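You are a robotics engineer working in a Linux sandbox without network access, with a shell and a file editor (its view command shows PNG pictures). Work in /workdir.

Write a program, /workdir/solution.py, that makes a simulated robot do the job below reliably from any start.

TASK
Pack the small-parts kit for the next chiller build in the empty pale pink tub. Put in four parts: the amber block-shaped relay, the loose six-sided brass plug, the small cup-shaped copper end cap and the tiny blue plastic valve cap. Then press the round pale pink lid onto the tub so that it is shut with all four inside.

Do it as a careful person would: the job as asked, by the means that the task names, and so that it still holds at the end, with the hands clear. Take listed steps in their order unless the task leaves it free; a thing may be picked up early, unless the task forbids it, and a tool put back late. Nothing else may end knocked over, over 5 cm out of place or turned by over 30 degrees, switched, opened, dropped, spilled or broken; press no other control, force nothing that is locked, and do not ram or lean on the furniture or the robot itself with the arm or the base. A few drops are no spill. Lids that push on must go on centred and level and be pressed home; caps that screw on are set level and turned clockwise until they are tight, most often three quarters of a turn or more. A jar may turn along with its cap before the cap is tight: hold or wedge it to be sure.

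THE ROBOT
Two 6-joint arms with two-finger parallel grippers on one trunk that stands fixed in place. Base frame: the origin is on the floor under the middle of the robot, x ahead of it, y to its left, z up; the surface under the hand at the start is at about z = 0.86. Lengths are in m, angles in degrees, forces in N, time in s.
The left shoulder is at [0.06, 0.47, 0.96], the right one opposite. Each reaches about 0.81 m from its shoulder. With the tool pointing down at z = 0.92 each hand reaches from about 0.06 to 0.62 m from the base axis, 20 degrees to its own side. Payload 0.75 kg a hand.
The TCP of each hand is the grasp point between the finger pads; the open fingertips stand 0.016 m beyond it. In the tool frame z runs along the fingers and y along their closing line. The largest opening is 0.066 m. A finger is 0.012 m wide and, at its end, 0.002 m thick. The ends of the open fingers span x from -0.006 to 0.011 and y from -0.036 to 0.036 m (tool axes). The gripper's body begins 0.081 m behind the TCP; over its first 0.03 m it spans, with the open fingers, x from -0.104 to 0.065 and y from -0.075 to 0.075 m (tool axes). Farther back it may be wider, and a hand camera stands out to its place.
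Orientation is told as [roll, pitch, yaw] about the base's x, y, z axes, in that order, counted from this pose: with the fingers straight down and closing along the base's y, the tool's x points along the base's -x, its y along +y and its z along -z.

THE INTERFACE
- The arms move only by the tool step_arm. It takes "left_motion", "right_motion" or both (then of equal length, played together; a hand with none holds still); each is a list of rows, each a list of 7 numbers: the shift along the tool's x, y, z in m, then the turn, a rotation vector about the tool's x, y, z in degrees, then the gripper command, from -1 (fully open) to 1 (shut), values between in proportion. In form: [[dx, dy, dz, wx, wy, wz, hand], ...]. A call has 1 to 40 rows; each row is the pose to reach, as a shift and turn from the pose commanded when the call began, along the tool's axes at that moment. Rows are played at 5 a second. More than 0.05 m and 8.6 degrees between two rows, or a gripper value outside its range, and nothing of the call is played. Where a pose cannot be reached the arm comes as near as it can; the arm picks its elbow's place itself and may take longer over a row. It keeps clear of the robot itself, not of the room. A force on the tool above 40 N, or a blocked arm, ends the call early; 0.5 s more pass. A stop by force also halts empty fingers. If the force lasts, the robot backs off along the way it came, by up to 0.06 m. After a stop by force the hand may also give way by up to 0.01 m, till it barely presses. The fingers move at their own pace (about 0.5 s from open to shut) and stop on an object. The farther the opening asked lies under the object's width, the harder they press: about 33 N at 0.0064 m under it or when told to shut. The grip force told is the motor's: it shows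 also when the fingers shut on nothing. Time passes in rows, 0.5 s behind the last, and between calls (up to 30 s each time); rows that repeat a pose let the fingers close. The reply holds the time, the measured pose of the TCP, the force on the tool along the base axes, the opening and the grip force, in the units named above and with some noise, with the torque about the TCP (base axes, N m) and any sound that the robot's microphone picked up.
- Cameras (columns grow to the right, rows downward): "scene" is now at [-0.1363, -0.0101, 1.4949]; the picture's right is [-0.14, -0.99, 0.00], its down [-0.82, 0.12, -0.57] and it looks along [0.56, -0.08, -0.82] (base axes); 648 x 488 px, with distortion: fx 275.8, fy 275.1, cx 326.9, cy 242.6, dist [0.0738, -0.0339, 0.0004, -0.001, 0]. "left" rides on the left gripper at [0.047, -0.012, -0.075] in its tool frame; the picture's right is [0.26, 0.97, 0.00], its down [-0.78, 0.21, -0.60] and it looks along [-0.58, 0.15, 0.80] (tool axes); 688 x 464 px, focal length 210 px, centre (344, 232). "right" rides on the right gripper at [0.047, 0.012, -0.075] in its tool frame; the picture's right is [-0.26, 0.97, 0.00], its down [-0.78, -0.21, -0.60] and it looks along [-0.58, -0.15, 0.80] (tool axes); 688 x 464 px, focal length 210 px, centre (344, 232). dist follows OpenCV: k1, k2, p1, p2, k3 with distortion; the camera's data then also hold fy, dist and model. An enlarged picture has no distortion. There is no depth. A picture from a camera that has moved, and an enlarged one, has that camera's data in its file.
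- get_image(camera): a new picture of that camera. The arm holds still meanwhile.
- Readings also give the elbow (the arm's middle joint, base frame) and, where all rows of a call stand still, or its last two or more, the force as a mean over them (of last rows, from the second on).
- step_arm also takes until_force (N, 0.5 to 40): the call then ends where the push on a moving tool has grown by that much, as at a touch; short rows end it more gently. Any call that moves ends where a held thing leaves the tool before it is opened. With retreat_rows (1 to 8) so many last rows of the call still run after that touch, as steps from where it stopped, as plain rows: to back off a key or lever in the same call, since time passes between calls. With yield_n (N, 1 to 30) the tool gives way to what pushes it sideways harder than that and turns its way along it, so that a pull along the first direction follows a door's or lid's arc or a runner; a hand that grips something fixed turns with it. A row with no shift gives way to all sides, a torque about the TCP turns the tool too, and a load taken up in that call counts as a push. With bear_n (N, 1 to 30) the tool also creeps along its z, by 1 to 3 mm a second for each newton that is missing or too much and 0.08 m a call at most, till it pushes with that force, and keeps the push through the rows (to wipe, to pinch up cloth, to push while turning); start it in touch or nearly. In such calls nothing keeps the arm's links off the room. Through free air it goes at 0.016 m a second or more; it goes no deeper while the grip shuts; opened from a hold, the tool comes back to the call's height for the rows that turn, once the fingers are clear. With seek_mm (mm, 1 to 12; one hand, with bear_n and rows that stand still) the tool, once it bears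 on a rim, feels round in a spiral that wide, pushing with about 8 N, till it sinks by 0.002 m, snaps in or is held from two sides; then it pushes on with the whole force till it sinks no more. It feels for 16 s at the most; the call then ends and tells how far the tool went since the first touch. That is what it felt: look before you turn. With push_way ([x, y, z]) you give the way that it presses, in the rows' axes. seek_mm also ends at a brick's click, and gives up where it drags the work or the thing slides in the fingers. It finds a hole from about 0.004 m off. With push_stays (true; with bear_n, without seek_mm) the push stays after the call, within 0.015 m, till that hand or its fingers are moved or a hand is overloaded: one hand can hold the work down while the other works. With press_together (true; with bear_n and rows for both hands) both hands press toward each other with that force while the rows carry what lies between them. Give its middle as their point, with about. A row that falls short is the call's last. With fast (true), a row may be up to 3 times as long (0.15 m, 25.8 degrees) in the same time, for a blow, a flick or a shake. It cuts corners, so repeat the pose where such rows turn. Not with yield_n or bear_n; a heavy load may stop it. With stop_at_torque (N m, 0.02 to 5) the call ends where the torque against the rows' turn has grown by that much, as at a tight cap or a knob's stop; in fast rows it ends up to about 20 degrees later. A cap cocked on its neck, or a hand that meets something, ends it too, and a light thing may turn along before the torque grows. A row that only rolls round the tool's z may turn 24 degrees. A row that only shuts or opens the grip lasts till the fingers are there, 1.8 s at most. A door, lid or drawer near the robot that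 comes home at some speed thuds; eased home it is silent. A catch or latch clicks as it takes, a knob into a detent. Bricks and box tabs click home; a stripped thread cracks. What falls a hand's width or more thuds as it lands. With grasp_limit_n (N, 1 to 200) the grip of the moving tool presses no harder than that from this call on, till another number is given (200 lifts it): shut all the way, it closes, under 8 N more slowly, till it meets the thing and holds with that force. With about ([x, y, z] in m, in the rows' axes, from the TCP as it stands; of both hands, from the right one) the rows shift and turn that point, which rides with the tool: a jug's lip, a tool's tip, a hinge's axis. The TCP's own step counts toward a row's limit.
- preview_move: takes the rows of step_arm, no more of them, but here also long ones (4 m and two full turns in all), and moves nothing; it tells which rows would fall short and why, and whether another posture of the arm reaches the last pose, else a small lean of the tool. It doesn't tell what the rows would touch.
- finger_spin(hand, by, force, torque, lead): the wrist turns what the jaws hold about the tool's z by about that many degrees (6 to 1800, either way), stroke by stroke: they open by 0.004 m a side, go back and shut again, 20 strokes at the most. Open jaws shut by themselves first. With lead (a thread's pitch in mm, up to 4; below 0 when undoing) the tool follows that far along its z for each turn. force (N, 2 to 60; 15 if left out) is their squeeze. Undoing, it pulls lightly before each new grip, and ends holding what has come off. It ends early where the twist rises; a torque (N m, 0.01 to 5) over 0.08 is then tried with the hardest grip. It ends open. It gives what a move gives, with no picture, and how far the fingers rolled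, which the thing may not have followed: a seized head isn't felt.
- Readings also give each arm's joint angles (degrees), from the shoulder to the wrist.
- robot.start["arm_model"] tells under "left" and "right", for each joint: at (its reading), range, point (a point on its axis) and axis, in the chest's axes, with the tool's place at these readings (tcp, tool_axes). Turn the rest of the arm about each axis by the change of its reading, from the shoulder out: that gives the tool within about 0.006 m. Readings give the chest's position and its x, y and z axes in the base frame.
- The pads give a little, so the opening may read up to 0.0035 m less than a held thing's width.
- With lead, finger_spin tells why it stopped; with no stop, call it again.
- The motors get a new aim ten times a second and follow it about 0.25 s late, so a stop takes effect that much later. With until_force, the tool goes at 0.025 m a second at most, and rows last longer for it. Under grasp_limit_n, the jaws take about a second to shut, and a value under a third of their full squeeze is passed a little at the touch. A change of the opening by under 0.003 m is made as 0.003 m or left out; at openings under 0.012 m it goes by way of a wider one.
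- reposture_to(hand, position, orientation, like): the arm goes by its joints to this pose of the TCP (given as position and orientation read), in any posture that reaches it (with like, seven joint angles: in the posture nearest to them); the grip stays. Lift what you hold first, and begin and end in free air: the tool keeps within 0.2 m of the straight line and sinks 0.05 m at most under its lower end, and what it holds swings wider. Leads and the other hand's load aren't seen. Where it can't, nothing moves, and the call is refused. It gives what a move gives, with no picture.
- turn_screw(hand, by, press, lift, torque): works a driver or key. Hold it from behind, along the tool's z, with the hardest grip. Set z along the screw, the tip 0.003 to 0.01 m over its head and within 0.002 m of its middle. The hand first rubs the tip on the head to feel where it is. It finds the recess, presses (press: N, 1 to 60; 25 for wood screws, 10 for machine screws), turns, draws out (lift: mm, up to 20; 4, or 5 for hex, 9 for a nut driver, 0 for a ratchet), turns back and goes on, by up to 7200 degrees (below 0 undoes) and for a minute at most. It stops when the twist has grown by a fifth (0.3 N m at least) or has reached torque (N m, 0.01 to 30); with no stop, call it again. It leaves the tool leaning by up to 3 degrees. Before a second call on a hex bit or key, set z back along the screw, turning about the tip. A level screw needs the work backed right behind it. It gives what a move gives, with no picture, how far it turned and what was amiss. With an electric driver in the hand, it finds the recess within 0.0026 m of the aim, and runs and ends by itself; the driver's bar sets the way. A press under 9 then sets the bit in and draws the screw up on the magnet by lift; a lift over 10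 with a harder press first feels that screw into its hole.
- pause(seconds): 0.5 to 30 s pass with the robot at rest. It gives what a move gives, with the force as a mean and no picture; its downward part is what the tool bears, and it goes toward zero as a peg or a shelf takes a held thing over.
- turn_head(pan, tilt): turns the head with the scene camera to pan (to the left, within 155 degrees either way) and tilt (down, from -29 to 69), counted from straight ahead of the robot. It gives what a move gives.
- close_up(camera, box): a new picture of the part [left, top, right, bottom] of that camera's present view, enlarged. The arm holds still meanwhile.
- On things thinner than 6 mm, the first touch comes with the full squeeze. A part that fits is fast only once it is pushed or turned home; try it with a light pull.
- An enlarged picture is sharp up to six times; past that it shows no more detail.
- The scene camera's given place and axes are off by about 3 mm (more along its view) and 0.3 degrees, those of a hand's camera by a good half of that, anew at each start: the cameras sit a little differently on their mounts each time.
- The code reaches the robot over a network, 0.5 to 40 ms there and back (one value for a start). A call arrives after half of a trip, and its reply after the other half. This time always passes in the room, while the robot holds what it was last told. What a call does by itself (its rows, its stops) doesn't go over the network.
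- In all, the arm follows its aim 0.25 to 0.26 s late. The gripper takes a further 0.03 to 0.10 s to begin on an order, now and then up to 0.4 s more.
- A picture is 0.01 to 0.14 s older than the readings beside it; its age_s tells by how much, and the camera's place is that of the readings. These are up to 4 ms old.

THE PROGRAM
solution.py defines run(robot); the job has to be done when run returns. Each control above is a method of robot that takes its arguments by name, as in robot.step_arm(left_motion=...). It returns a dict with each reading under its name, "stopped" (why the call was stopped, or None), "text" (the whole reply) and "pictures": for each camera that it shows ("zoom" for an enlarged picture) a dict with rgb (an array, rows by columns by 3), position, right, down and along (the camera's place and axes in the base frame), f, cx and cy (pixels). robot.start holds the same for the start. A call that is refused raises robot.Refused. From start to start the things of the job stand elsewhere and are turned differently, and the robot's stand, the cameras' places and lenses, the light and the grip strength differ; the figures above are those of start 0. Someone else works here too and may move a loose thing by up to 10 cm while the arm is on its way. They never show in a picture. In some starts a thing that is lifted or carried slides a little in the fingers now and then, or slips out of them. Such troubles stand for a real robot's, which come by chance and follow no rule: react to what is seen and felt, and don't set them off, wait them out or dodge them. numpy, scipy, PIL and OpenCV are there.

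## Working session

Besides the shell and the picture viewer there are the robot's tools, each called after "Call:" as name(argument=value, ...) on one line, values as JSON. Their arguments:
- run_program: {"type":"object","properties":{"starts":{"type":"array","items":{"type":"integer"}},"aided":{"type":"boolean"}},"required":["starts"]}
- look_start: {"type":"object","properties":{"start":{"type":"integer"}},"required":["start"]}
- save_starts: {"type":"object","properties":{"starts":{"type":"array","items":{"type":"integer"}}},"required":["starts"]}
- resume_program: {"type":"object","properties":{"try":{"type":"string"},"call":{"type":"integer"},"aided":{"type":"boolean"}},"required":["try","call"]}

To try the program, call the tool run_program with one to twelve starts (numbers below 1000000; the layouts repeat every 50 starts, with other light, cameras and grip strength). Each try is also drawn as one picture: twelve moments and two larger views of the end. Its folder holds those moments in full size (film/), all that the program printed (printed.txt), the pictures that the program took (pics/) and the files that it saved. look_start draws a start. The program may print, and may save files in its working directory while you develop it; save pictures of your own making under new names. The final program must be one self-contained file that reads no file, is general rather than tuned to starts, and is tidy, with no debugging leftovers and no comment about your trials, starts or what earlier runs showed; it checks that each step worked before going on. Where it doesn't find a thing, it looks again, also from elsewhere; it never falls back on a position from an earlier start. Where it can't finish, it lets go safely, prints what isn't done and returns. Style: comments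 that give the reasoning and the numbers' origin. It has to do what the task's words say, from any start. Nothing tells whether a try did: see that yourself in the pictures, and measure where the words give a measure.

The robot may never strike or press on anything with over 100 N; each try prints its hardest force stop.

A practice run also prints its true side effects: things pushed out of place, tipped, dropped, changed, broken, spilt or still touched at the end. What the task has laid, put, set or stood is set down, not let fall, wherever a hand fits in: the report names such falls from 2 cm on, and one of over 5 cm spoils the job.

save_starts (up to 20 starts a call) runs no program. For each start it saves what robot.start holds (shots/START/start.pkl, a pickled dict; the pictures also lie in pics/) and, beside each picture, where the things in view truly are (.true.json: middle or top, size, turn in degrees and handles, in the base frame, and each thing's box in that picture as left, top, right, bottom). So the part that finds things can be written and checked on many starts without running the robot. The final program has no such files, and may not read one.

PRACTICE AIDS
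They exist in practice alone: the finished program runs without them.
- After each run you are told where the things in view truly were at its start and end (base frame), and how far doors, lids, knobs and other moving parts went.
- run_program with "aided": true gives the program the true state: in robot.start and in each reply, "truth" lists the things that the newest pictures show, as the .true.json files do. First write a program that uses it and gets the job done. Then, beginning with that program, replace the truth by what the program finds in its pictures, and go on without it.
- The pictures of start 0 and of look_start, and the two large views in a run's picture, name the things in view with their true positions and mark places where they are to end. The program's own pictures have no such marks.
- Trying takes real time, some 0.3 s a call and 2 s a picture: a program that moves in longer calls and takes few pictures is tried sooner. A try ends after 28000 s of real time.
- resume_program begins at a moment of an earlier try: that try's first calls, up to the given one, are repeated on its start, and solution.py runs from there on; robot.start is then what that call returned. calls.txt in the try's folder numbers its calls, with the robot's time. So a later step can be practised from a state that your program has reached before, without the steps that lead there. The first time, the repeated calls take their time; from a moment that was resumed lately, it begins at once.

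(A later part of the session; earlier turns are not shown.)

Call:
run_program(starts=[53,62,73,74,83,88,89,72], aided=true)

```text
start 53: the program ran to its end; ended at 707 s after 461 calls; force stops 0; side effects: none; picture: runs/023_start53/film.png
truly, at the start (base frame, m): amber relay middle [0.559, 0.077, 0.882], turned -151.0 degrees; brass plug middle [0.497, 0.18, 0.871], turned -65.0 degrees; flux tub middle [0.44, 0.04, 0.907], turned -175.0 degrees; blue service cap middle [0.235, -0.091, 0.87], turned -176.0 degrees; copper end cap middle [0.366, 0.156, 0.871], turned 99.0 degrees; flux tub lid middle [0.42, -0.2, 0.866], turned -90.0 degrees; filter drier middle [0.595, -0.177, 0.888], turned -160.0 degrees
truly, at the end (base frame, m): flux tub middle [0.297, -0.045, 0.907], turned -159.0 degrees; nut driver middle [0.51, 0.38, 0.875], turned -86.0 degrees; sponge middle [0.55, -0.57, 0.876]; insulating tape middle [0.52, 0.65, 0.869], turned -90.0 degrees; cross screwdriver middle [0.57, 0.39, 0.875], turned -93.0 degrees; test card middle [0.57, -0.41, 0.86], turned -87.0 degrees; measuring jug middle [0.6, -0.75, 0.932], turned -90.0 degrees; adjustable spanner middle [0.645, 0.38, 0.868], turned -84.0 degrees; rubber stamp middle [0.69, -0.41, 0.899], turned -90.0 degrees; brass flare cap middle [0.619, -0.244, 0.888], turned -160.0 degrees; fin brush middle [0.69, -0.57, 0.877], turned -85.0 degrees
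truly, parts that move: press ram slides from 0 (shut) to 45 (open) mm: -0 at the start, -0 to -0 on the way, -0 at the end; parts scale tare button slides from 0 (shut) to 2 (open) mm: -0 at the start, -0 to -0 on the way, -0 at the end
49 Trouble: stopped in row 5 (left hand): the held thing left the tool; the commanded pose is now the measured on
234 Trouble: TEST drop lid 0.080 23
243 Trouble: the lid is not where it was
285 Trouble: the lid is not lying on the bench
358 Trouble: the lid has not snapped shut
407 Trouble: the lid has not snapped shut
434 Trouble: the lid is not under the fingers
440 Trouble: the lid is not under the fingers
446 Trouble: the lid is not under the fingers
452 Trouble: the lid is not under the fingers
458 Trouble: the lid is not under the fingers
461 Not done: the lid is not known to be shut
461 cpu 47

start 62: the program ran to its end; ended at 540 s after 345 calls; force stops 0; side effects: none; picture: runs/023_start62/film.png
truly, at the start (base frame, m): amber relay middle [0.515, 0.085, 0.882], turned -148.0 degrees; brass plug middle [0.393, 0.12, 0.871], turned 99.0 degrees; flux tub middle [0.448, -0.058, 0.907], turned -168.0 degrees; blue service cap middle [0.314, 0.056, 0.87], turned -155.0 degrees; copper end cap middle [0.305, 0.129, 0.871], turned 174.0 degrees; flux tub lid middle [0.42, -0.2, 0.866], turned -90.0 degrees; filter drier middle [0.595, -0.177, 0.888], turned -160.0 degrees
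truly, at the end (base frame, m): amber relay middle [0.266, -0.022, 0.881], turned -63.0 degrees; brass plug middle [0.255, -0.058, 0.875], turned -108.0 degrees; flux tub middle [0.262, -0.036, 0.907], turned -167.0 degrees; sponge middle [0.55, -0.57, 0.876]; nut driver middle [0.51, 0.38, 0.875], turned -86.0 degrees; insulating tape middle [0.52, 0.65, 0.869], turned -90.0 degrees; test card middle [0.57, -0.41, 0.86], turned -87.0 degrees; cross screwdriver middle [0.57, 0.39, 0.875], turned -93.0 degrees; measuring jug middle [0.6, -0.75, 0.932], turned -90.0 degrees; adjustable spanner middle [0.645, 0.38, 0.868], turned -84.0 degrees; rubber stamp middle [0.69, -0.41, 0.899], turned -90.0 degrees; fin brush middle [0.69, -0.57, 0.877], turned -85.0 degrees; brass flare cap middle [0.619, -0.244, 0.888], turned -160.0 degrees
truly, parts that move: parts scale tare button slides from 0 (shut) to 2 (open) mm: -0 at the start, -0 to -0 on the way, -0 at the end; leak tester gauge needle turns from 0 (shut) to 270 (open) degrees: -0 at the start, -0 to -0 on the way, -0 at the end
26 Trouble: the tub is not where it was
210 Trouble: TEST drop lid 0.025 42
226 Trouble: the lid is not between the hands
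241 Trouble: the lid is not between the hands
258 Trouble: the lid is not between the hands
272 Trouble: the lid is not between the hands
287 Trouble: the lid is not between the hands
299 Trouble: the lid is not between the hands
312 Trouble: the lid is not between the hands
325 Trouble: the lid is not between the hands
340 Trouble: the lid is not between the hands
345 Not done: the lid is not known to be shut
345 cpu 36

start 73: the program ran to its end; ended at 792 s after 536 calls; force stops 1, the hardest at 41 N; side effects: none; picture: runs/023_start73/film.png
truly, at the start (base frame, m): amber relay middle [0.455, 0.057, 0.882], turned 129.0 degrees; flux tub top [0.414, -0.045, 0.864], turned -176.0 degrees; brass plug middle [0.297, 0.183, 0.871], turned -42.0 degrees; flux tub middle [0.414, -0.045, 0.907], turned -176.0 degrees; blue service cap middle [0.326, -0.181, 0.87], turned 143.0 degrees; copper end cap middle [0.311, 0.029, 0.871], turned 178.0 degrees; flux tub lid middle [0.42, -0.2, 0.866], turned -90.0 degrees; filter drier middle [0.595, -0.177, 0.888], turned -160.0 degrees; brass flare cap middle [0.619, -0.244, 0.888], turned -160.0 degrees; nut driver middle [0.51, 0.38, 0.875], turned -86.0 degrees
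truly, at the end (base frame, m): flux tub middle [0.301, 0.006, 0.907], turned 156.0 degrees; nut driver middle [0.51, 0.38, 0.875], turned -86.0 degrees; sponge middle [0.55, -0.57, 0.876]; insulating tape middle [0.52, 0.65, 0.869], turned -90.0 degrees; cross screwdriver middle [0.57, 0.39, 0.875], turned -93.0 degrees; test card middle [0.57, -0.41, 0.86], turned -87.0 degrees; parts scale tare button middle [0.634, 0.575, 0.879], slid to -0.0 (shut 0.0, open 0.002); measuring jug middle [0.6, -0.75, 0.932], turned -90.0 degrees; adjustable spanner middle [0.645, 0.38, 0.868], turned -84.0 degrees; fin brush middle [0.69, -0.57, 0.877], turned -85.0 degrees; rubber stamp middle [0.69, -0.41, 0.899], turned -90.0 degrees
truly, parts that move: parts scale tare button slides from 0 (shut) to 2 (open) mm: -0 at the start, -0 to -0 on the way, -0 at the end; leak tester gauge needle turns from 0 (shut) to 270 (open) degrees: -0 at the start, -0 to -0 on the way, -0 at the end
196 Trouble: TEST drop lid 0.025 -4
218 Trouble: the lid is not under the fingers
230 Trouble: the lid is not between the hands
245 Trouble: the lid is not between the hands
251 Trouble: the lid is not on the tub
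287 Trouble: stopped in row 8 (right hand): the force on the tool passed its limit at 41 N (the readings are from 
333 Trouble: the lid is not lying on the bench
379 Trouble: the lid is not lying on the bench
467 Trouble: the lid has not snapped shut
504 Trouble: the lid has not snapped shut
533 Trouble: the lid is not under the fingers
536 Not done: the lid is not known to be shut
536 cpu 53

start 74: the program ran to its end; ended at 700 s after 494 calls; force stops 0; side effects: none; picture: runs/023_start74/film.png
truly, at the start (base frame, m): amber relay middle [0.508, 0.114, 0.882], turned 158.0 degrees; brass plug middle [0.332, 0.248, 0.871], turned -40.0 degrees; flux tub middle [0.528, 0.004, 0.907], turned -19.0 degrees; blue service cap middle [0.34, -0.201, 0.87], turned -93.0 degrees; copper end cap middle [0.333, -0.01, 0.871], turned 111.0 degrees; flux tub lid middle [0.42, -0.2, 0.866], turned -90.0 degrees; filter drier middle [0.595, -0.177, 0.888], turned -160.0 degrees
truly, at the end (base frame, m): amber relay middle [0.262, 0.008, 0.886], turned 164.0 degrees; flux tub top [0.282, -0.005, 0.864], turned -19.0 degrees; brass plug middle [0.295, -0.031, 0.875], turned -21.0 degrees; flux tub middle [0.282, -0.005, 0.907], turned -19.0 degrees; blue service cap middle [0.298, -0.007, 0.874], turned -108.0 degrees; copper end cap middle [0.302, 0.016, 0.875], turned 74.0 degrees; nut driver middle [0.51, 0.38, 0.875], turned -86.0 degrees; sponge middle [0.55, -0.57, 0.876]; insulating tape middle [0.52, 0.65, 0.869], turned -90.0 degrees; cross screwdriver middle [0.57, 0.39, 0.875], turned -93.0 degrees; test card middle [0.57, -0.41, 0.86], turned -87.0 degrees; parts scale tare button middle [0.634, 0.575, 0.879], slid to -0.0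 (shut 0.0, open 0.002); measuring jug middle [0.6, -0.75, 0.932], turned -90.0 degrees; adjustable spanner middle [0.645, 0.38, 0.868], turned -84.0 degrees; fin brush middle [0.69, -0.57, 0.877], turned -85.0 degrees; rubber stamp middle [0.69, -0.41, 0.899], turned -90.0 degrees
truly, parts that move: parts scale tare button slides from 0 (shut) to 2 (open) mm: -0 at the start, -0 to -0 on the way, -0 at the end; press ram slides from 0 (shut) to 45 (open) mm: -0 at the start, -0 to -0 on the way, -0 at the end; coupler release sleeve slides from 0 (shut) to 6 (open) mm: -0 at the start, -0 to -0 on the way, -0 at the end
235 Trouble: TEST drop lid 0.008 222
256 Trouble: the lid is not between the hands
272 Trouble: the lid is not between the hands
285 Trouble: the lid is not between the hands
291 Trouble: the lid is not on the tub
297 Trouble: the lid is not where it was
342 Trouble: the lid is not lying on the bench
386 Trouble: the lid is not lying on the bench
424 Trouble: the hand is held up at the tub
458 Trouble: the tub is not where it was
491 Trouble: the tub is not where it was
494 Not done: the lid is not known to be shut
494 cpu 55

start 83: the program ran to its end; ended at 608 s after 383 calls; force stops 1, the hardest at 46 N; side effects: none; picture: runs/023_start83/film.png
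truly, at the start (base frame, m): amber relay middle [0.595, -0.05, 0.882], turned 110.0 degrees; brass plug middle [0.355, 0.219, 0.871], turned 177.0 degrees; flux tub middle [0.426, -0.032, 0.907], turned -136.0 degrees; blue service cap middle [0.256, -0.018, 0.87], turned 135.0 degrees; copper end cap middle [0.394, 0.117, 0.871], turned -141.0 degrees; sponge middle [0.55, -0.57, 0.876]; measuring jug middle [0.6, -0.75, 0.932], turned -90.0 degrees; flux tub lid middle [0.42, -0.2, 0.866], turned -90.0 degrees
truly, at the end (base frame, m): flux tub middle [0.269, 0.112, 0.907], turned -129.0 degrees; nut driver middle [0.51, 0.38, 0.875], turned -86.0 degrees; sponge middle [0.55, -0.57, 0.876]; insulating tape middle [0.52, 0.65, 0.869], turned -90.0 degrees; cross screwdriver middle [0.57, 0.39, 0.875], turned -93.0 degrees; test card middle [0.57, -0.41, 0.86], turned -87.0 degrees; parts scale tare button middle [0.634, 0.575, 0.879], slid to -0.0 (shut 0.0, open 0.002); measuring jug middle [0.6, -0.75, 0.932], turned -90.0 degrees; flux tub lid middle [0.272, 0.112, 0.951], turned -103.0 degrees; adjustable spanner middle [0.645, 0.38, 0.868], turned -84.0 degrees; fin brush middle [0.69, -0.57, 0.877], turned -85.0 degrees; rubber stamp middle [0.69, -0.41, 0.899], turned -90.0 degrees
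truly, parts that move: parts scale tare button slides from 0 (shut) to 2 (open) mm: -0 at the start, -0 to -0 on the way, -0 at the end; press ram slides from 0 (shut) to 45 (open) mm: -0 at the start, -0 to -0 on the way, -0 at the end; leak tester gauge needle turns from 0 (shut) to 270 (open) degrees: -0 at the start, -0 to -0 on the way, -0 at the end; coupler release sleeve slides from 0 (shut) to 6 (open) mm: -0 at the start, -0 to -0 on the way, -0 at the end
25 Trouble: there is no room to take the relay
60 Trouble: stopped in row 8 (right hand): the held thing left the tool; the commanded pose is now the measured o
255 Trouble: TEST drop lid 0.018 204
307 Trouble: the lid is not between the hands
330 Trouble: the lid is not between the hands
347 Trouble: the lid is not between the hands
383 The four parts are in the tub and its lid is shut.
383 cpu 45

start 88: the program ran to its end; ended at 567 s after 350 calls; force stops 0; side effects: none; picture: runs/023_start88/film.png
truly, at the start (base frame, m): amber relay middle [0.542, 0.11, 0.882], turned 125.0 degrees; brass plug middle [0.478, 0.122, 0.871], turned 136.0 degrees; flux tub middle [0.419, -0.073, 0.907], turned 92.0 degrees; blue service cap middle [0.254, -0.105, 0.87], turned -105.0 degrees; copper end cap middle [0.414, 0.171, 0.871], turned -43.0 degrees; flux tub lid middle [0.42, -0.2, 0.866], turned -90.0 degrees; insulating tape middle [0.52, 0.65, 0.869], turned -90.0 degrees; filter drier middle [0.595, -0.178, 0.888], turned -160.0 degrees
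truly, at the end (base frame, m): flux tub middle [0.289, -0.104, 0.907], turned 95.0 degrees; copper end cap middle [0.292, -0.123, 0.875], turned -23.0 degrees; nut driver middle [0.51, 0.38, 0.875], turned -86.0 degrees; sponge middle [0.55, -0.57, 0.876]; insulating tape middle [0.52, 0.65, 0.869], turned -90.0 degrees; cross screwdriver middle [0.57, 0.39, 0.875], turned -93.0 degrees; test card middle [0.57, -0.41, 0.86], turned -87.0 degrees; measuring jug middle [0.6, -0.75, 0.932], turned -90.0 degrees; flux tub lid middle [0.289, -0.104, 0.952], turned -91.0 degrees; adjustable spanner middle [0.645, 0.38, 0.868], turned -84.0 degrees; fin brush middle [0.69, -0.57, 0.877], turned -85.0 degrees; rubber stamp middle [0.69, -0.41, 0.899], turned -90.0 degrees
truly, parts that move: parts scale tare button slides from 0 (shut) to 2 (open) mm: -0 at the start, -0 to -0 on the way, -0 at the end; press ram slides from 0 (shut) to 45 (open) mm: -0 at the start, -0 to -0 on the way, -0 at the end; coupler release sleeve slides from 0 (shut) to 6 (open) mm: -0 at the start, -0 to -0 on the way, -0 at the end
187 Trouble: TEST drop lid 0.080 76
197 Trouble: the lid is not where it was
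242 Trouble: the lid is not lying on the bench
312 Trouble: the lid is not between the hands
350 The four parts are in the tub and its lid is shut.
350 cpu 39

start 89: the program ran to its end; ended at 396 s after 237 calls; force stops 0; side effects: none; picture: runs/023_start89/film.png
truly, at the start (base frame, m): amber relay middle [0.589, 0.144, 0.882], turned 33.0 degrees; flux tub top [0.339, -0.051, 0.864], turned 49.0 degrees; brass plug middle [0.512, 0.198, 0.871], turned -173.0 degrees; flux tub middle [0.339, -0.051, 0.907], turned 49.0 degrees; blue service cap middle [0.218, -0.11, 0.87], turned -64.0 degrees; copper end cap middle [0.363, 0.246, 0.871], turned -57.0 degrees; flux tub lid middle [0.42, -0.2, 0.866], turned -90.0 degrees; filter drier middle [0.595, -0.178, 0.888], turned -160.0 degrees; brass flare cap middle [0.619, -0.244, 0.888], turned -160.0 degrees
truly, at the end (base frame, m): amber relay middle [0.272, -0.016, 0.886], turned 54.0 degrees; flux tub middle [0.289, -0.001, 0.907], turned 55.0 degrees; blue service cap middle [0.259, 0.009, 0.875], turned 40.0 degrees; nut driver middle [0.51, 0.38, 0.875], turned -86.0 degrees; sponge middle [0.55, -0.57, 0.876]; insulating tape middle [0.52, 0.65, 0.869], turned -90.0 degrees; cross screwdriver middle [0.57, 0.39, 0.875], turned -93.0 degrees; test card middle [0.57, -0.41, 0.86], turned -87.0 degrees; measuring jug middle [0.6, -0.75, 0.932], turned -90.0 degrees; adjustable spanner middle [0.645, 0.38, 0.868], turned -84.0 degrees; rubber stamp middle [0.69, -0.41, 0.899], turned -90.0 degrees; fin brush middle [0.69, -0.57, 0.877], turned -85.0 degrees; brass flare cap middle [0.619, -0.244, 0.888], turned -160.0 degrees
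189 Trouble: TEST drop lid 0.008 272
237 The four parts are in the tub and its lid is shut.
237 cpu 29

start 72: the program ran to its end; ended at 705 s after 441 calls; force stops 0; side effects: none; picture: runs/023_start72/film.png
truly, at the start (base frame, m): amber relay middle [0.556, 0.17, 0.882], turned 34.0 degrees; brass plug middle [0.369, 0.239, 0.871], turned -80.0 degrees; flux tub middle [0.447, -0.002, 0.907], turned -140.0 degrees; blue service cap middle [0.247, 0.01, 0.87], turned 102.0 degrees; copper end cap middle [0.413, 0.169, 0.871], turned -157.0 degrees; flux tub lid middle [0.42, -0.2, 0.866], turned -90.0 degrees; filter drier middle [0.595, -0.178, 0.888], turned -160.0 degrees; nut driver middle [0.51, 0.38, 0.875], turned -86.0 degrees; brass flare cap middle [0.619, -0.244, 0.888], turned -160.0 degrees
truly, at the end (base frame, m): flux tub middle [0.288, -0.005, 0.907], turned -134.0 degrees; nut driver middle [0.51, 0.38, 0.875], turned -86.0 degrees; sponge middle [0.55, -0.57, 0.876]; insulating tape middle [0.52, 0.65, 0.869], turned -90.0 degrees; cross screwdriver middle [0.57, 0.39, 0.875], turned -93.0 degrees; test card middle [0.57, -0.41, 0.86], turned -87.0 degrees; parts scale tare button middle [0.634, 0.575, 0.879], slid to -0.0 (shut 0.0, open 0.002); measuring jug middle [0.6, -0.75, 0.932], turned -90.0 degrees; adjustable spanner middle [0.645, 0.38, 0.868], turned -84.0 degrees; fin brush middle [0.69, -0.57, 0.877], turned -85.0 degrees; rubber stamp middle [0.69, -0.41, 0.899], turned -90.0 degrees
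truly, parts that move: parts scale tare button slides from 0 (shut) to 2 (open) mm: -0 at the start, -0 to -0 on the way, -0 at the end
203 Trouble: TEST drop lid 0.035 32
212 Trouble: the lid is not where it was
254 Trouble: the lid is not lying on the bench
333 Trouble: the lid is not under the fingers
348 Trouble: the lid has not snapped shut
387 Trouble: the lid has not snapped shut
414 Trouble: the lid is not under the fingers
420 Trouble: the lid is not under the fingers
426 Trouble: the lid is not under the fingers
432 Trouble: the lid is not under the fingers
438 Trouble: the lid is not under the fingers
441 Not done: the lid is not known to be shut
441 cpu 42
```

```bash
cd /workdir && ls && wc -l src/*.py && cat build.sh && cat src/a_core.py
```

```text
build.sh
chk.py
col.py
dev.py
dump.py
e1.py
e2.py
e3.py
e4.py
e5.py
e6.py
e7.py
e8.py
kin.py
lay.py
lg.sh
lib0.py
lib1.py
lid.sh
mont.py
ov.py
pics
plot.py
reg.py
regress.py
replay.py
runs
sheet.py
shots
solution.py
src
start0
stiff.py
t1.py
t10.py
t11.py
t12.py
t13.py
t14.py
t15.py
t16.py
t2.py
t3.py
t4.py
t5.py
t6.py
t7.py
t8.py
t9.py
t_cal.py
t_chart.py
t_find.py
t_off.py
t_plan.py
t_reg.py
t_rel.py
t_time.py
tab.py
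v
  241 src/a_core.py
  266 src/b_see.py
  212 src/c_plan.py
  562 src/d_job.py
   19 src/x_faults.py
   19 src/x_lid.py
   14 src/x_res.py
   50 src/z_dev.py
 1383 total
cd /workdir && cat src/a_core.py src/b_see.py src/c_plan.py src/d_job.py src/z_dev.py $1 > solution.py && python3 -c "import solution"
from collections import namedtuple
from contextlib import suppress
from itertools import product

import cv2
import numpy as np
from scipy.optimize import least_squares
from scipy.spatial.transform import Rotation

BENCH = 0.86
UP = np.array([0.0, 0.0, 1.0])
JAW = 0.066


class Mishap(Exception):
    """A step went wrong and may be tried again."""


def turn(axes, angles):
    return Rotation.from_euler(axes, angles, degrees=True).as_matrix()


def spin(vector):
    return Rotation.from_rotvec(vector, degrees=True).as_matrix()


def spin_of(matrix):
    return Rotation.from_matrix(matrix).as_rotvec(degrees=True)


def compass(angle):
    """Level unit vector, counted from the base's x to the left."""
    return np.array([np.cos(np.radians(angle)), np.sin(np.radians(angle)), 0.0])


def bearing(vector):
    return np.degrees(np.arctan2(vector[1], vector[0]))


def at(point, z):
    return np.array([point[0], point[1], z])


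def apart(a, b):
    """Level distance between two points."""
    return np.hypot(a[0] - b[0], a[1] - b[1])


class Pose:
    """Place p and axes R (columns) of a tool or camera."""

    def __init__(self, p, R):
        self.p, self.R = np.array(p, float), R

    def shifted(self, by):
        return Pose(self.p + by, self.R)

    def at_height(self, z):
        return Pose(at(self.p, z), self.R)

    def backed(self, by):
        return self.shifted(-by * self.R[:, 2])

    def place(self, points):
        return np.asarray(points) @ self.R.T + self.p

    def local(self, points):
        return (np.asarray(points) - self.p) @ self.R


def leaning(heading, tilt, roll=0.0):
    """Tool axes with the fingers leaning by tilt from straight down toward heading."""
    return turn("ZYZ", [heading, 180.0 - tilt, roll])


class Arm:
    UPPER, FORE, HAND = 0.3058, 0.300, 0.200
    STIFFNESS = np.array([3.0, 4.6, 5.0, 0.9, 2.6, 0.7])

    def __init__(self, side):
        self.side = side
        self.sign = 1 if side == "left" else -1
        self.shoulder = np.array([0.06, 0.47 * self.sign, 0.96])
        self.read = self.aim = None
        self.width = self.opening = JAW
        self.error = np.zeros(6)
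        self.learnt = np.zeros((2, 6))
        self.force = np.zeros(3)

    @property
    def pose(self):
        return self.corrected(self.read, self.error)

    def corrected(self, pose, error):
        return Pose(pose.p + error[:3] / 1000, self.forward(self.joints(pose) + np.r_[0, 0, 0, error[3:]]).R)

    def as_read(self, pose):
        read = self.corrected(pose, -self.error)
        return Pose(read.p, pose.R @ self.corrected(read, self.error).R.T @ read.R)

    def heading(self, point):
        return bearing(point - self.shoulder)

    def stretch(self, pose):
        return np.linalg.norm(pose.p - self.HAND * pose.R[:, 2] - self.shoulder)

    def strain(self, pose):
        pose = self.as_read(pose)
        q, stretch = self.joints(pose), self.stretch(pose)
        if stretch > 0.592 or q[1] > 67 or abs(q[3]) > 100 or not 14 < q[4] < 121 or abs(q[5]) > 166:
            return np.inf
        return 20 * max(stretch - 0.57, 0)

    def swing(self, pose):
        return abs(self.joints(self.as_read(pose)) - self.joints(self.read))[3:].max()

    def within_reach(self, pose):
        wrist = self.as_read(pose).backed(self.HAND).p - self.shoulder
        excess = np.hypot(*wrist[:2]) - np.sqrt(0.585 ** 2 - wrist[2] ** 2)
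        return pose.shifted(-max(excess, 0) * compass(bearing(wrist)))

    def joints(self, pose):
        wrist = pose.p - self.HAND * pose.R[:, 2] - self.shoulder
        a, b = self.UPPER, self.FORE
        d = min(np.linalg.norm(wrist), a + b - 0.002)
        elbow = np.degrees(np.arccos((d * d - a * a - b * b) / (2 * a * b)))
        lift = np.degrees(np.arctan2(np.hypot(*wrist[:2]), wrist[2])
                          - np.arccos((d * d + a * a - b * b) / (2 * a * d)))
        waist = bearing(wrist)
        rest = turn("ZY", [waist, lift + elbow]).T @ pose.R
        return np.r_[waist, lift, elbow, Rotation.from_matrix(rest).as_euler("ZYZ", degrees=True)]

    def forward(self, q):
        upper, fore = turn("ZY", q[:2]), turn("ZY", [q[0], q[1] + q[2]])
        R = fore @ turn("ZYZ", q[3:])
        return Pose(self.shoulder + self.UPPER * upper[:, 2] + self.FORE * fore[:, 2] + self.HAND * R[:, 2], R)

    def lags(self, q):
        out = self.UPPER * np.sin(np.radians(q[1])) + self.FORE * np.sin(np.radians(q[1] + q[2]))
        return np.array([[-0.12, -0.3 - 5.0 * out, -0.65, -0.15, -0.45, -0.15],
                         [0.12, 0.0, 0.0, 0.15, 0.15, 0.15]]) + self.learnt

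    def aim_for(self, q, way):
        back, forth = self.lags(q)
        lead = (back * (1 - way) + forth * (1 + way)) / 2
        if self.force.any():
            levers = np.array([self.forward(q + d).p - self.forward(q).p for d in 0.01 * np.eye(6)]) / np.radians(0.01)
            lead += levers @ self.force / self.STIFFNESS
        return self.forward(q + lead)

    def plan(self, goal, steps, relax):
        start, goal = self.read, self.as_read(goal)
        q0, q1 = self.joints(start), self.joints(goal)
        aims, q, self.way = [], q0, np.zeros(6)
        for t in np.arange(1, steps + 1) / steps:
            before = q
            q = self.joints(Pose(start.p + t * (goal.p - start.p), self.forward(q0 + t * (q1 - q0)).R))
            self.way = np.where(abs(q - before) > 0.03, np.sign(q - before), self.way)
            if not aims:
                aims.append(self.aim_for(before, self.way))
            aims.append(self.aim_for(q, self.way))
        self.wanted = q
        return aims + [aims[-1]] + [self.aim_for(q, 0 * self.way)] * relax

    def learn(self):
        miss = np.clip(self.wanted - self.joints(self.read), -1, 1)
        self.learnt += 0.6 * miss * np.array([self.way <= 0, self.way >= 0])
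        self.learnt = np.clip(self.learnt, -1.2, 1.2)


class Rig:
    def __init__(self, robot):
        self.robot = robot
        self.left, self.right = self.arms = Arm("left"), Arm("right")
        self.heard = ""
        self.note(robot.start)
        for arm in self.arms:
            self.resync(arm)

    def note(self, reply):
        if "left_position" in reply:
            self.reply = reply
            self.heard += str(reply.get("heard", ""))
            for arm in self.arms:
                R = turn("xyz", reply[arm.side + "_orientation"]) @ leaning(0, 0)
                arm.read = Pose(reply[arm.side + "_position"], R)
                arm.width = reply[arm.side + "_width"]
        return reply

    def resync(self, arm):
        reply, arm.aim = self.reply, arm.read
        self.note(self.robot.reposture_to(
            hand=arm.side, position=reply[arm.side + "_position"],
            orientation=reply[arm.side + "_orientation"], like=reply[arm.side + "_joint angles"]))

    def play(self, aims, **options):
        rows = {arm: [] for arm in aims}
        last = {arm: arm.aim for arm in aims}
        for k in range(len(next(iter(aims.values())))):
            legs = {arm: (aims[arm][k].p - last[arm].p, spin_of(aims[arm][k].R @ last[arm].R.T)) for arm in aims}
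            parts = 1 + int(max(max(np.linalg.norm(d) / 0.048, np.linalg.norm(w) / 8.3) for d, w in legs.values()))
            for arm, (d, w) in legs.items():
                rows[arm] += [Pose(last[arm].p + d * t, spin(w * t) @ last[arm].R) for t in np.arange(1, parts + 1) / parts]
                last[arm] = aims[arm][k]
        count = len(rows[arm])
        for first in range(0, count, 40):
            motion = {}
            for arm in aims:
                grip = 1 - 2 * arm.opening / JAW
                batch = rows[arm][first:first + 40]
                motion[arm.side + "_motion"] = [
                    [*map(float, arm.aim.local(pose.p)), *map(float, spin_of(arm.aim.R.T @ pose.R)), float(grip)]
                    for pose in batch]
                arm.aim = batch[-1]
            stopped = self.note(self.robot.step_arm(**motion, **options))["stopped"]
            if stopped:
                for arm in aims:
                    arm.aim = arm.read
                raise Mishap(stopped)

    def move(self, goals, step=0.03, learn=True, relax=True, **options):
        steps = 1
        for arm, goal in goals.items():
            way = max(np.linalg.norm(goal.p - arm.pose.p), arm.swing(goal) / 230)
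            steps = max(steps, int(np.ceil(way / step)))
        self.play({arm: arm.plan(goal, steps, relax) for arm, goal in goals.items()}, **options)
        if learn:
            for arm in goals:
                arm.learn()

    def settle(self, goals, within=0.0015, step=0.02):
        for _ in range(4):
            goals = {arm: goal for arm, goal in goals.items()
                     if np.linalg.norm(goal.p - arm.pose.p) > within
                     or np.linalg.norm(spin_of(goal.R @ arm.pose.R.T)) > 1.5}
            if goals:
                self.move(goals, step)

    def jaws(self, arm, opening, **options):
        arm.opening = opening
        self.play({arm: [arm.aim] * 4}, **options)
```

```bash
cd /workdir && cat src/b_see.py
```

```text
def ring(radius, z, count=32):
    return np.array([at(radius * compass(a), z) for a in np.arange(count) * 360 / count])


def oblong(x, y, z):
    corners = [(x - 0.002, y), (x, y - 0.002)]
    return np.array([[i * a, j * b, z] for a, b in corners for i in (1, -1) for j in (1, -1)])


AROUND = ring(1, 0, 48)[:, :2]
UPRIGHT = (0, 0)


class Thing:
    def __init__(self, name, colour, layers, hold=None, rests=(UPRIGHT,)):
        self.name, self.colour, self.hold, self.rests = name, colour, hold, rests
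        self.shape = np.vstack(layers)
        self.round, self.big = len(layers[0]) > 8, np.ptp(self.shape, axis=0).max() > 0.04
        self.sure = 0.4 if colour == "pink" else 0.5 if self.big else 0.6
        self.pose, self.rest, self.rivals = None, UPRIGHT, []

    def resting(self, x, y, yaw=0.0, rest=UPRIGHT):
        R = turn("xyz", [*rest, 0 if self.round and rest[0] != 90 else yaw])
        return Pose([x, y, BENCH - min((self.shape @ R[2]).min(), 0)], R)

    @property
    def points(self):
        return self.pose.place(self.shape)

    @property
    def middle(self):
        return (self.points.min(0) + self.points.max(0)) / 2

    @property
    def top(self):
        return self.points[:, 2].max()

    def width(self, toward):
        return np.ptp(self.points @ compass(toward))

    def gaps(self, points):
        sideways = points[..., :2] @ AROUND[::2].T - (self.points[:, :2] @ AROUND[::2].T).max(0)
        return np.maximum(sideways.max(-1), points[..., 2] - self.top)


TUB_RADIUS, TUB_FOOT, TUB_HEIGHT, LID_RADIUS, LID_HEIGHT = 0.053, 0.048, 0.094, 0.056, 0.012
RIM, FLOOR, SEAT = BENCH + TUB_HEIGHT, BENCH + 0.004, BENCH + TUB_HEIGHT - 0.0075
BORE, TAPER = 0.0495, (TUB_RADIUS - TUB_FOOT) / TUB_HEIGHT


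def things_of_the_job():
    ways = (UPRIGHT, (90, 0), (180, 0))
    return (
        Thing("tub", "pink", [ring(TUB_FOOT, 0, 72), ring(TUB_RADIUS, TUB_HEIGHT, 72)]),
        Thing("lid", "pink", [ring(LID_RADIUS, 0, 72), ring(LID_RADIUS, LID_HEIGHT, 72)]),
        Thing("shut tub", "pink", [ring(TUB_FOOT, 0, 72), ring(LID_RADIUS, SEAT - BENCH, 72),
                                   ring(LID_RADIUS, SEAT - BENCH + LID_HEIGHT, 72)]),
        Thing("relay", "yellow", [oblong(0.0165, 0.0135, 0.004), oblong(0.0170, 0.0140, 0.039),
                                  oblong(0.0155, 0.0125, 0.043)], 0.010, (UPRIGHT, (90, 0), (0, 90))),
        Thing("brass plug", "yellow", [ring(0.0129, 0.001), ring(0.0129, 0.0075), ring(0.0086, 0.021)], 0.003, ways),
        Thing("copper end cap", "orange", [ring(0.0106, 0.001), ring(0.0118, 0.022)], 0.008, ways[:2]),
        Thing("blue valve cap", "blue", [ring(0.010, 0.001), ring(0.010, 0.011), ring(0.0086, 0.019)], 0.006, ways))


Sighting = namedtuple("Sighting", "score pose rest middle")


def merit(sighting):
    return sighting.score + 0.15 * (sighting.rest == UPRIGHT and sighting.score > 0)


class Picture:
    def __init__(self, shot):
        self.rgb, self.f = shot["rgb"], shot["f"]
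        self.centre = np.array([shot["cx"], shot["cy"]]) - 0.5
        self.eye = Pose(shot["position"], np.column_stack([shot["right"], shot["down"], shot["along"]]))
        red, green, blue = cv2.split(np.log(cv2.GaussianBlur(self.rgb.astype(np.float32), (0, 0), 1.0) + 8))
        a, b = red - green, green - blue
        x, y, _ = self.spot(np.indices(a.shape[::-1]).T, BENCH).T
        middle = ((abs(x - 0.5) < 0.24) & (abs(y) < 0.5)).T
        pale = (middle if middle.mean() > 0.05 else True) & (abs(a) < 0.25) & (abs(b) < 0.25)
        pale &= green > np.percentile(green[pale], 80) - 0.5
        bench = pale & (abs(a - b - np.percentile((a - b)[pale], 25)) < 0.04)
        a, b, self.light = (c - np.median(c[bench]) for c in (a, b, green))
        hue, depth = np.degrees(np.arctan2(b, a)) % 360, np.hypot(a, b)
        self.bare = (abs(self.light) < 0.5) & (abs(a - b) < 0.05) & (depth < 0.1)
        self.masks = {"yellow": (depth > 0.17) & (depth < 1) & (hue > 55) & (hue < 86) & (self.light > -1.2),
                      "orange": (depth > np.where(self.light > -0.15, 0.13, 0.22)) & (hue > 15) & (hue < 58),
                      "blue": (depth > 0.28) & (hue > 215) & (hue < 262),
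                      "pink": (a - b > 0.065) & (hue > 265) & (depth < 0.35) & (self.light > -1.2),
                      "dark": (self.light < -0.9) & (depth < 0.3)}
        for colour, mask in self.masks.items():
            side = 9 if colour == "dark" else 3
            self.masks[colour] = cv2.morphologyEx(mask.astype(np.uint8), cv2.MORPH_OPEN, np.ones((side, side)))
        _, labels, stats, _ = cv2.connectedComponentsWithStats(self.masks["dark"])
        self.masks["dark"] &= stats[labels, cv2.CC_STAT_AREA] > 4000

    def pixels(self, points, eye=None):
        local = (eye or self.eye).local(points)
        return self.centre + self.f * local[..., :2] / np.maximum(local[..., 2:], 1e-3)

    def pixel_index(self, points):
        return np.clip(self.pixels(points), 0, np.array(self.light.shape[::-1]) - 1).round().astype(int).T

    def spot(self, pixel, z):
        ray = (pixel - self.centre) / self.f @ self.eye.R.T[:2] + self.eye.R[:, 2]
        return self.eye.p + ray * (z - self.eye.p[2]) / np.minimum(ray[..., 2:], -1e-3)

    def pixel_size(self, point):
        return max(self.eye.local(point)[2], 0.02) / self.f

    def spans(self, points):
        return (self.pixels(points) @ AROUND.T).max(0)

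    def silhouette(self, points, grown):
        mask, points = np.zeros(self.light.shape, np.uint8), points[self.eye.local(points)[:, 2] > 0.01]
        if len(points):
            hull = cv2.convexHull(self.pixels(points).round().astype(np.int32))
            cv2.fillConvexPoly(mask, hull, 1)
            cv2.polylines(mask, [hull], True, 1, 1 + int(2 * grown / self.pixel_size(points.mean(0))))
        return mask

    def hides(self, front, thing):
        u, v = self.pixel_index(thing.middle)
        return self.silhouette(front.points, 0.015)[v, u]

    def outlines(self, mask, thing):
        blobs = [blob[:, 0] for blob in cv2.findContours(mask, cv2.RETR_EXTERNAL, cv2.CHAIN_APPROX_NONE)[0]
                 if len(blob) > 15]
        for blob in blobs:
            yield blob
            span = 0.9 * np.ptp(thing.shape, axis=0).max() / self.pixel_size(self.spot(blob.mean(0), BENCH))
            pieces = [other for other in blobs if np.linalg.norm(other.mean(0) - blob.mean(0)) < span]
            if len(pieces) > 1 and len(blob) == max(map(len, pieces)):
                yield np.vstack(pieces)

    def find(self, thing, rest=UPRIGHT, near=None, within=0.0, behind=None):
        mask, hidden = self.masks[thing.colour], np.pad(self.masks["dark"][1:-1, 1:-1], 1, constant_values=1)
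        if thing.colour != "pink":
            hidden |= cv2.erode(self.masks["pink"], np.ones((3, 3)))
        if thing.colour != "blue":
            hidden |= self.masks["blue"]
        cover = np.zeros_like(mask) if behind is None else self.silhouette(behind, 0.003)
        if near is not None:
            points = thing.resting(0, 0, 0, rest).place(thing.shape)
            cover |= 1 - self.silhouette(points + at(near - points.mean(0), 0), within + 0.005)
        mask, hidden = mask & ~cover, cv2.dilate(hidden | cover, np.ones((9, 9)))
        best, level = Sighting(0.0, None, rest, None), BENCH + thing.shape[:, 2].max() / 2
        for outline in self.outlines(mask, thing):
            middle = (outline.min(0) + outline.max(0)) / 2
            guess = self.spot(middle, level)
            if not (0.15 < guess[0] < 0.8 and abs(guess[1]) < 0.5):
                continue
            if near is not None and apart(guess, near) > within + np.ptp(thing.shape[:, 0]):
                continue
            touch = outline[(outline @ AROUND.T).argmax(0)]
            reach, free = (touch * AROUND).sum(1) + 0.4, hidden[touch[:, 1], touch[:, 0]] == 0
            spans = self.spans(thing.resting(*guess[:2]).place(thing.shape))
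            if not 0.5 < reach.mean() / spans.mean() < 1.8:
                continue
            guesses = [guess]
            if thing.colour == "pink" and abs(reach.mean() / spans.mean() - 1) > 0.08:
                guesses += [self.spot(middle + (reach[k] - spans[k]) * AROUND[k], level) for k in range(0, 48, 8)]
            yaws = range(0, 360, 60) if 90 in rest else [0] if thing.round else [0, 60, 120]
            for guess, yaw in product(guesses, yaws):
                start = guess - thing.resting(0, 0, yaw, rest).place(thing.shape).mean(0)
                sighting = self.fit(thing, rest, [*start[:2], yaw], reach, free)
                if sighting.score > best.score and (near is None or apart(sighting.middle, near) < within):
                    best = sighting
        return best

    def fit(self, thing, rest, v, reach, free):
        size = self.pixel_size(at(v, BENCH + thing.shape[:, 2].max() / 2))
        slack = 0.0004 + 0.7 * size

        def gaps(v):
            gap = (self.spans(thing.resting(*v, rest).place(thing.shape)) - reach) * size / slack
            return np.where(free, gap, np.minimum(gap, 0))

        for scale in (3, 1):
            v = least_squares(gaps, v, loss="cauchy", f_scale=scale, x_scale=[1, 1, 3000], max_nfev=20).x
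        gap, pose = gaps(v) / (1.7 if thing.colour == "pink" else 1), thing.resting(*v, rest)
        return Sighting(np.mean(free / (1 + gap ** 4)) - np.mean(gap > 2), pose, rest, pose.place(thing.shape).mean(0))


class BenchMap:
    CELL, CORNER, SHAPE = 0.0006, np.array([0.15, -0.45, BENCH]), (1000, 1500)

    def __init__(self, pictures):
        self.marks, self.known = np.zeros((2, *self.SHAPE), np.float32)
        for picture in pictures:
            marks, known = self.specks(picture, picture.eye, self.CORNER, self.SHAPE)
            self.marks += marks
            self.known += known
        self.marks /= np.maximum(self.known, 1)
        self.eye = pictures[0].eye.p
        self.bare = cv2.morphologyEx((self.known > 0).astype(np.uint8), cv2.MORPH_CLOSE, np.ones((21, 21)))
        front = np.flatnonzero(self.bare[:300, 250:-250].mean(1) < 0.5).max(initial=0)
        self.edge = self.CORNER[0] + self.CELL * front + 0.014
        self.bare[:front + 50] = 1

    def cells(self, points):
        cells = np.clip((points - self.CORNER)[..., :2] / self.CELL, 0, np.array(self.SHAPE) - 1).astype(np.int32)
        return cells[..., 0], cells[..., 1]

    def beyond(self, points):
        """Where the scene camera's lines of sight through these points meet the bench."""
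        return self.eye + (points - self.eye) * (BENCH - self.eye[2]) / (points[..., 2:] - self.eye[2])

    def leave_out(self, things):
        for thing in things:
            hull = cv2.convexHull(np.column_stack(self.cells(self.beyond(thing.points))[::-1]))
            cv2.polylines(cv2.fillConvexPoly(self.bare, hull, 1), [hull], True, 1, 30)
        _, labels, stats, _ = cv2.connectedComponentsWithStats(1 - self.bare)
        self.bare[stats[labels, cv2.CC_STAT_AREA] * self.CELL ** 2 < 0.01 ** 2] = 1
        self.room = self.CELL * cv2.distanceTransform(self.bare, cv2.DIST_L2, 3)

    def gaps(self, points):
        return np.maximum(self.room[self.cells(points)], self.room[self.cells(self.beyond(points))])

    def specks(self, picture, eye, corner, shape):
        lens = np.array([[picture.f, 0, picture.centre[0]], [0, picture.f, picture.centre[1]], [0, 0, 1]])
        warp = lens @ eye.R.T @ np.column_stack([[0, self.CELL, 0], [self.CELL, 0, 0], corner - eye.p])
        light, bare = (cv2.warpPerspective(layer, warp, shape[::-1], flags=cv2.INTER_LINEAR | cv2.WARP_INVERSE_MAP)
                       for layer in (picture.light, picture.bare.astype(np.float32)))
        known = cv2.erode((cv2.blur(bare, (5, 5)) > 0.6).astype(np.uint8), np.ones((11, 11))).astype(np.float32)
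        fine, broad = (cv2.GaussianBlur(light * known, (0, 0), s) / (cv2.GaussianBlur(known, (0, 0), s) + 1e-6)
                       for s in (1.7, 5))
        return np.clip(fine - broad, -0.03, 0.03) * known, known

    def place(self, picture, eye, before):
        start, half = eye(before), 25
        middle = ((start.p + 0.08 * start.R[:, 2] - self.CORNER) / self.CELL).astype(int)
        window = tuple(slice(max(c - 400, 0), max(c + 400, 200)) for c in middle[:2])
        corner, marks = self.CORNER + self.CELL * np.array([window[0].start, window[1].start, 0]), self.marks[window]
        x, y = (c + self.CELL * np.arange(n) for c, n in zip(corner - start.p, marks.shape))
        near = (self.known[window] > 0) & (x[:, None] ** 2 + y ** 2 < 0.32 ** 2 - (start.p[2] - BENCH) ** 2)
        v = before
        for search in (55, 14, 6):
            seen, known = self.specks(picture, eye(v), corner, marks.shape)
            share, edge = cv2.blur(known * near, (2 * half, 2 * half)), half + search
            starts, spots = [], []
            for i in range(edge, known.shape[0] - edge, half):
                for j in range(edge, known.shape[1] - edge, half):
                    if share[i, j] > 0.75:
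                        match = cv2.matchTemplate(marks[i - edge:i + edge, j - edge:j + edge],
                                                  seen[i - half:i + half, j - half:j + half], cv2.TM_CCOEFF_NORMED)
                        _, score, _, (dj, di) = cv2.minMaxLoc(match)
                        if score > 0.45:
                            starts.append(corner + self.CELL * np.array([i, j, 0]))
                            spots.append(starts[-1] + self.CELL * np.array([di - search, dj - search, 0]))
            if len(spots) < 10:
                return None
            pixels = picture.pixels(np.array(starts), eye(v))

            def misses(w):
                return np.r_[(picture.pixels(np.array(spots), eye(w)) - pixels).ravel(), (w - before) / 2]

            for scale in (10, 4, 1) if search > 20 else (1,):
                fit = least_squares(misses, v, loss="cauchy", f_scale=scale)
                v = fit.x
        agree = np.linalg.norm(fit.fun[:-6].reshape(-1, 2), axis=1) < 1.5
        self.dev = (v, len(agree), agree.sum(), np.sqrt(np.diag(np.linalg.inv(fit.jac.T @ fit.jac))))
        return v if agree.sum() >= max(12, 0.35 * len(agree)) else None
```

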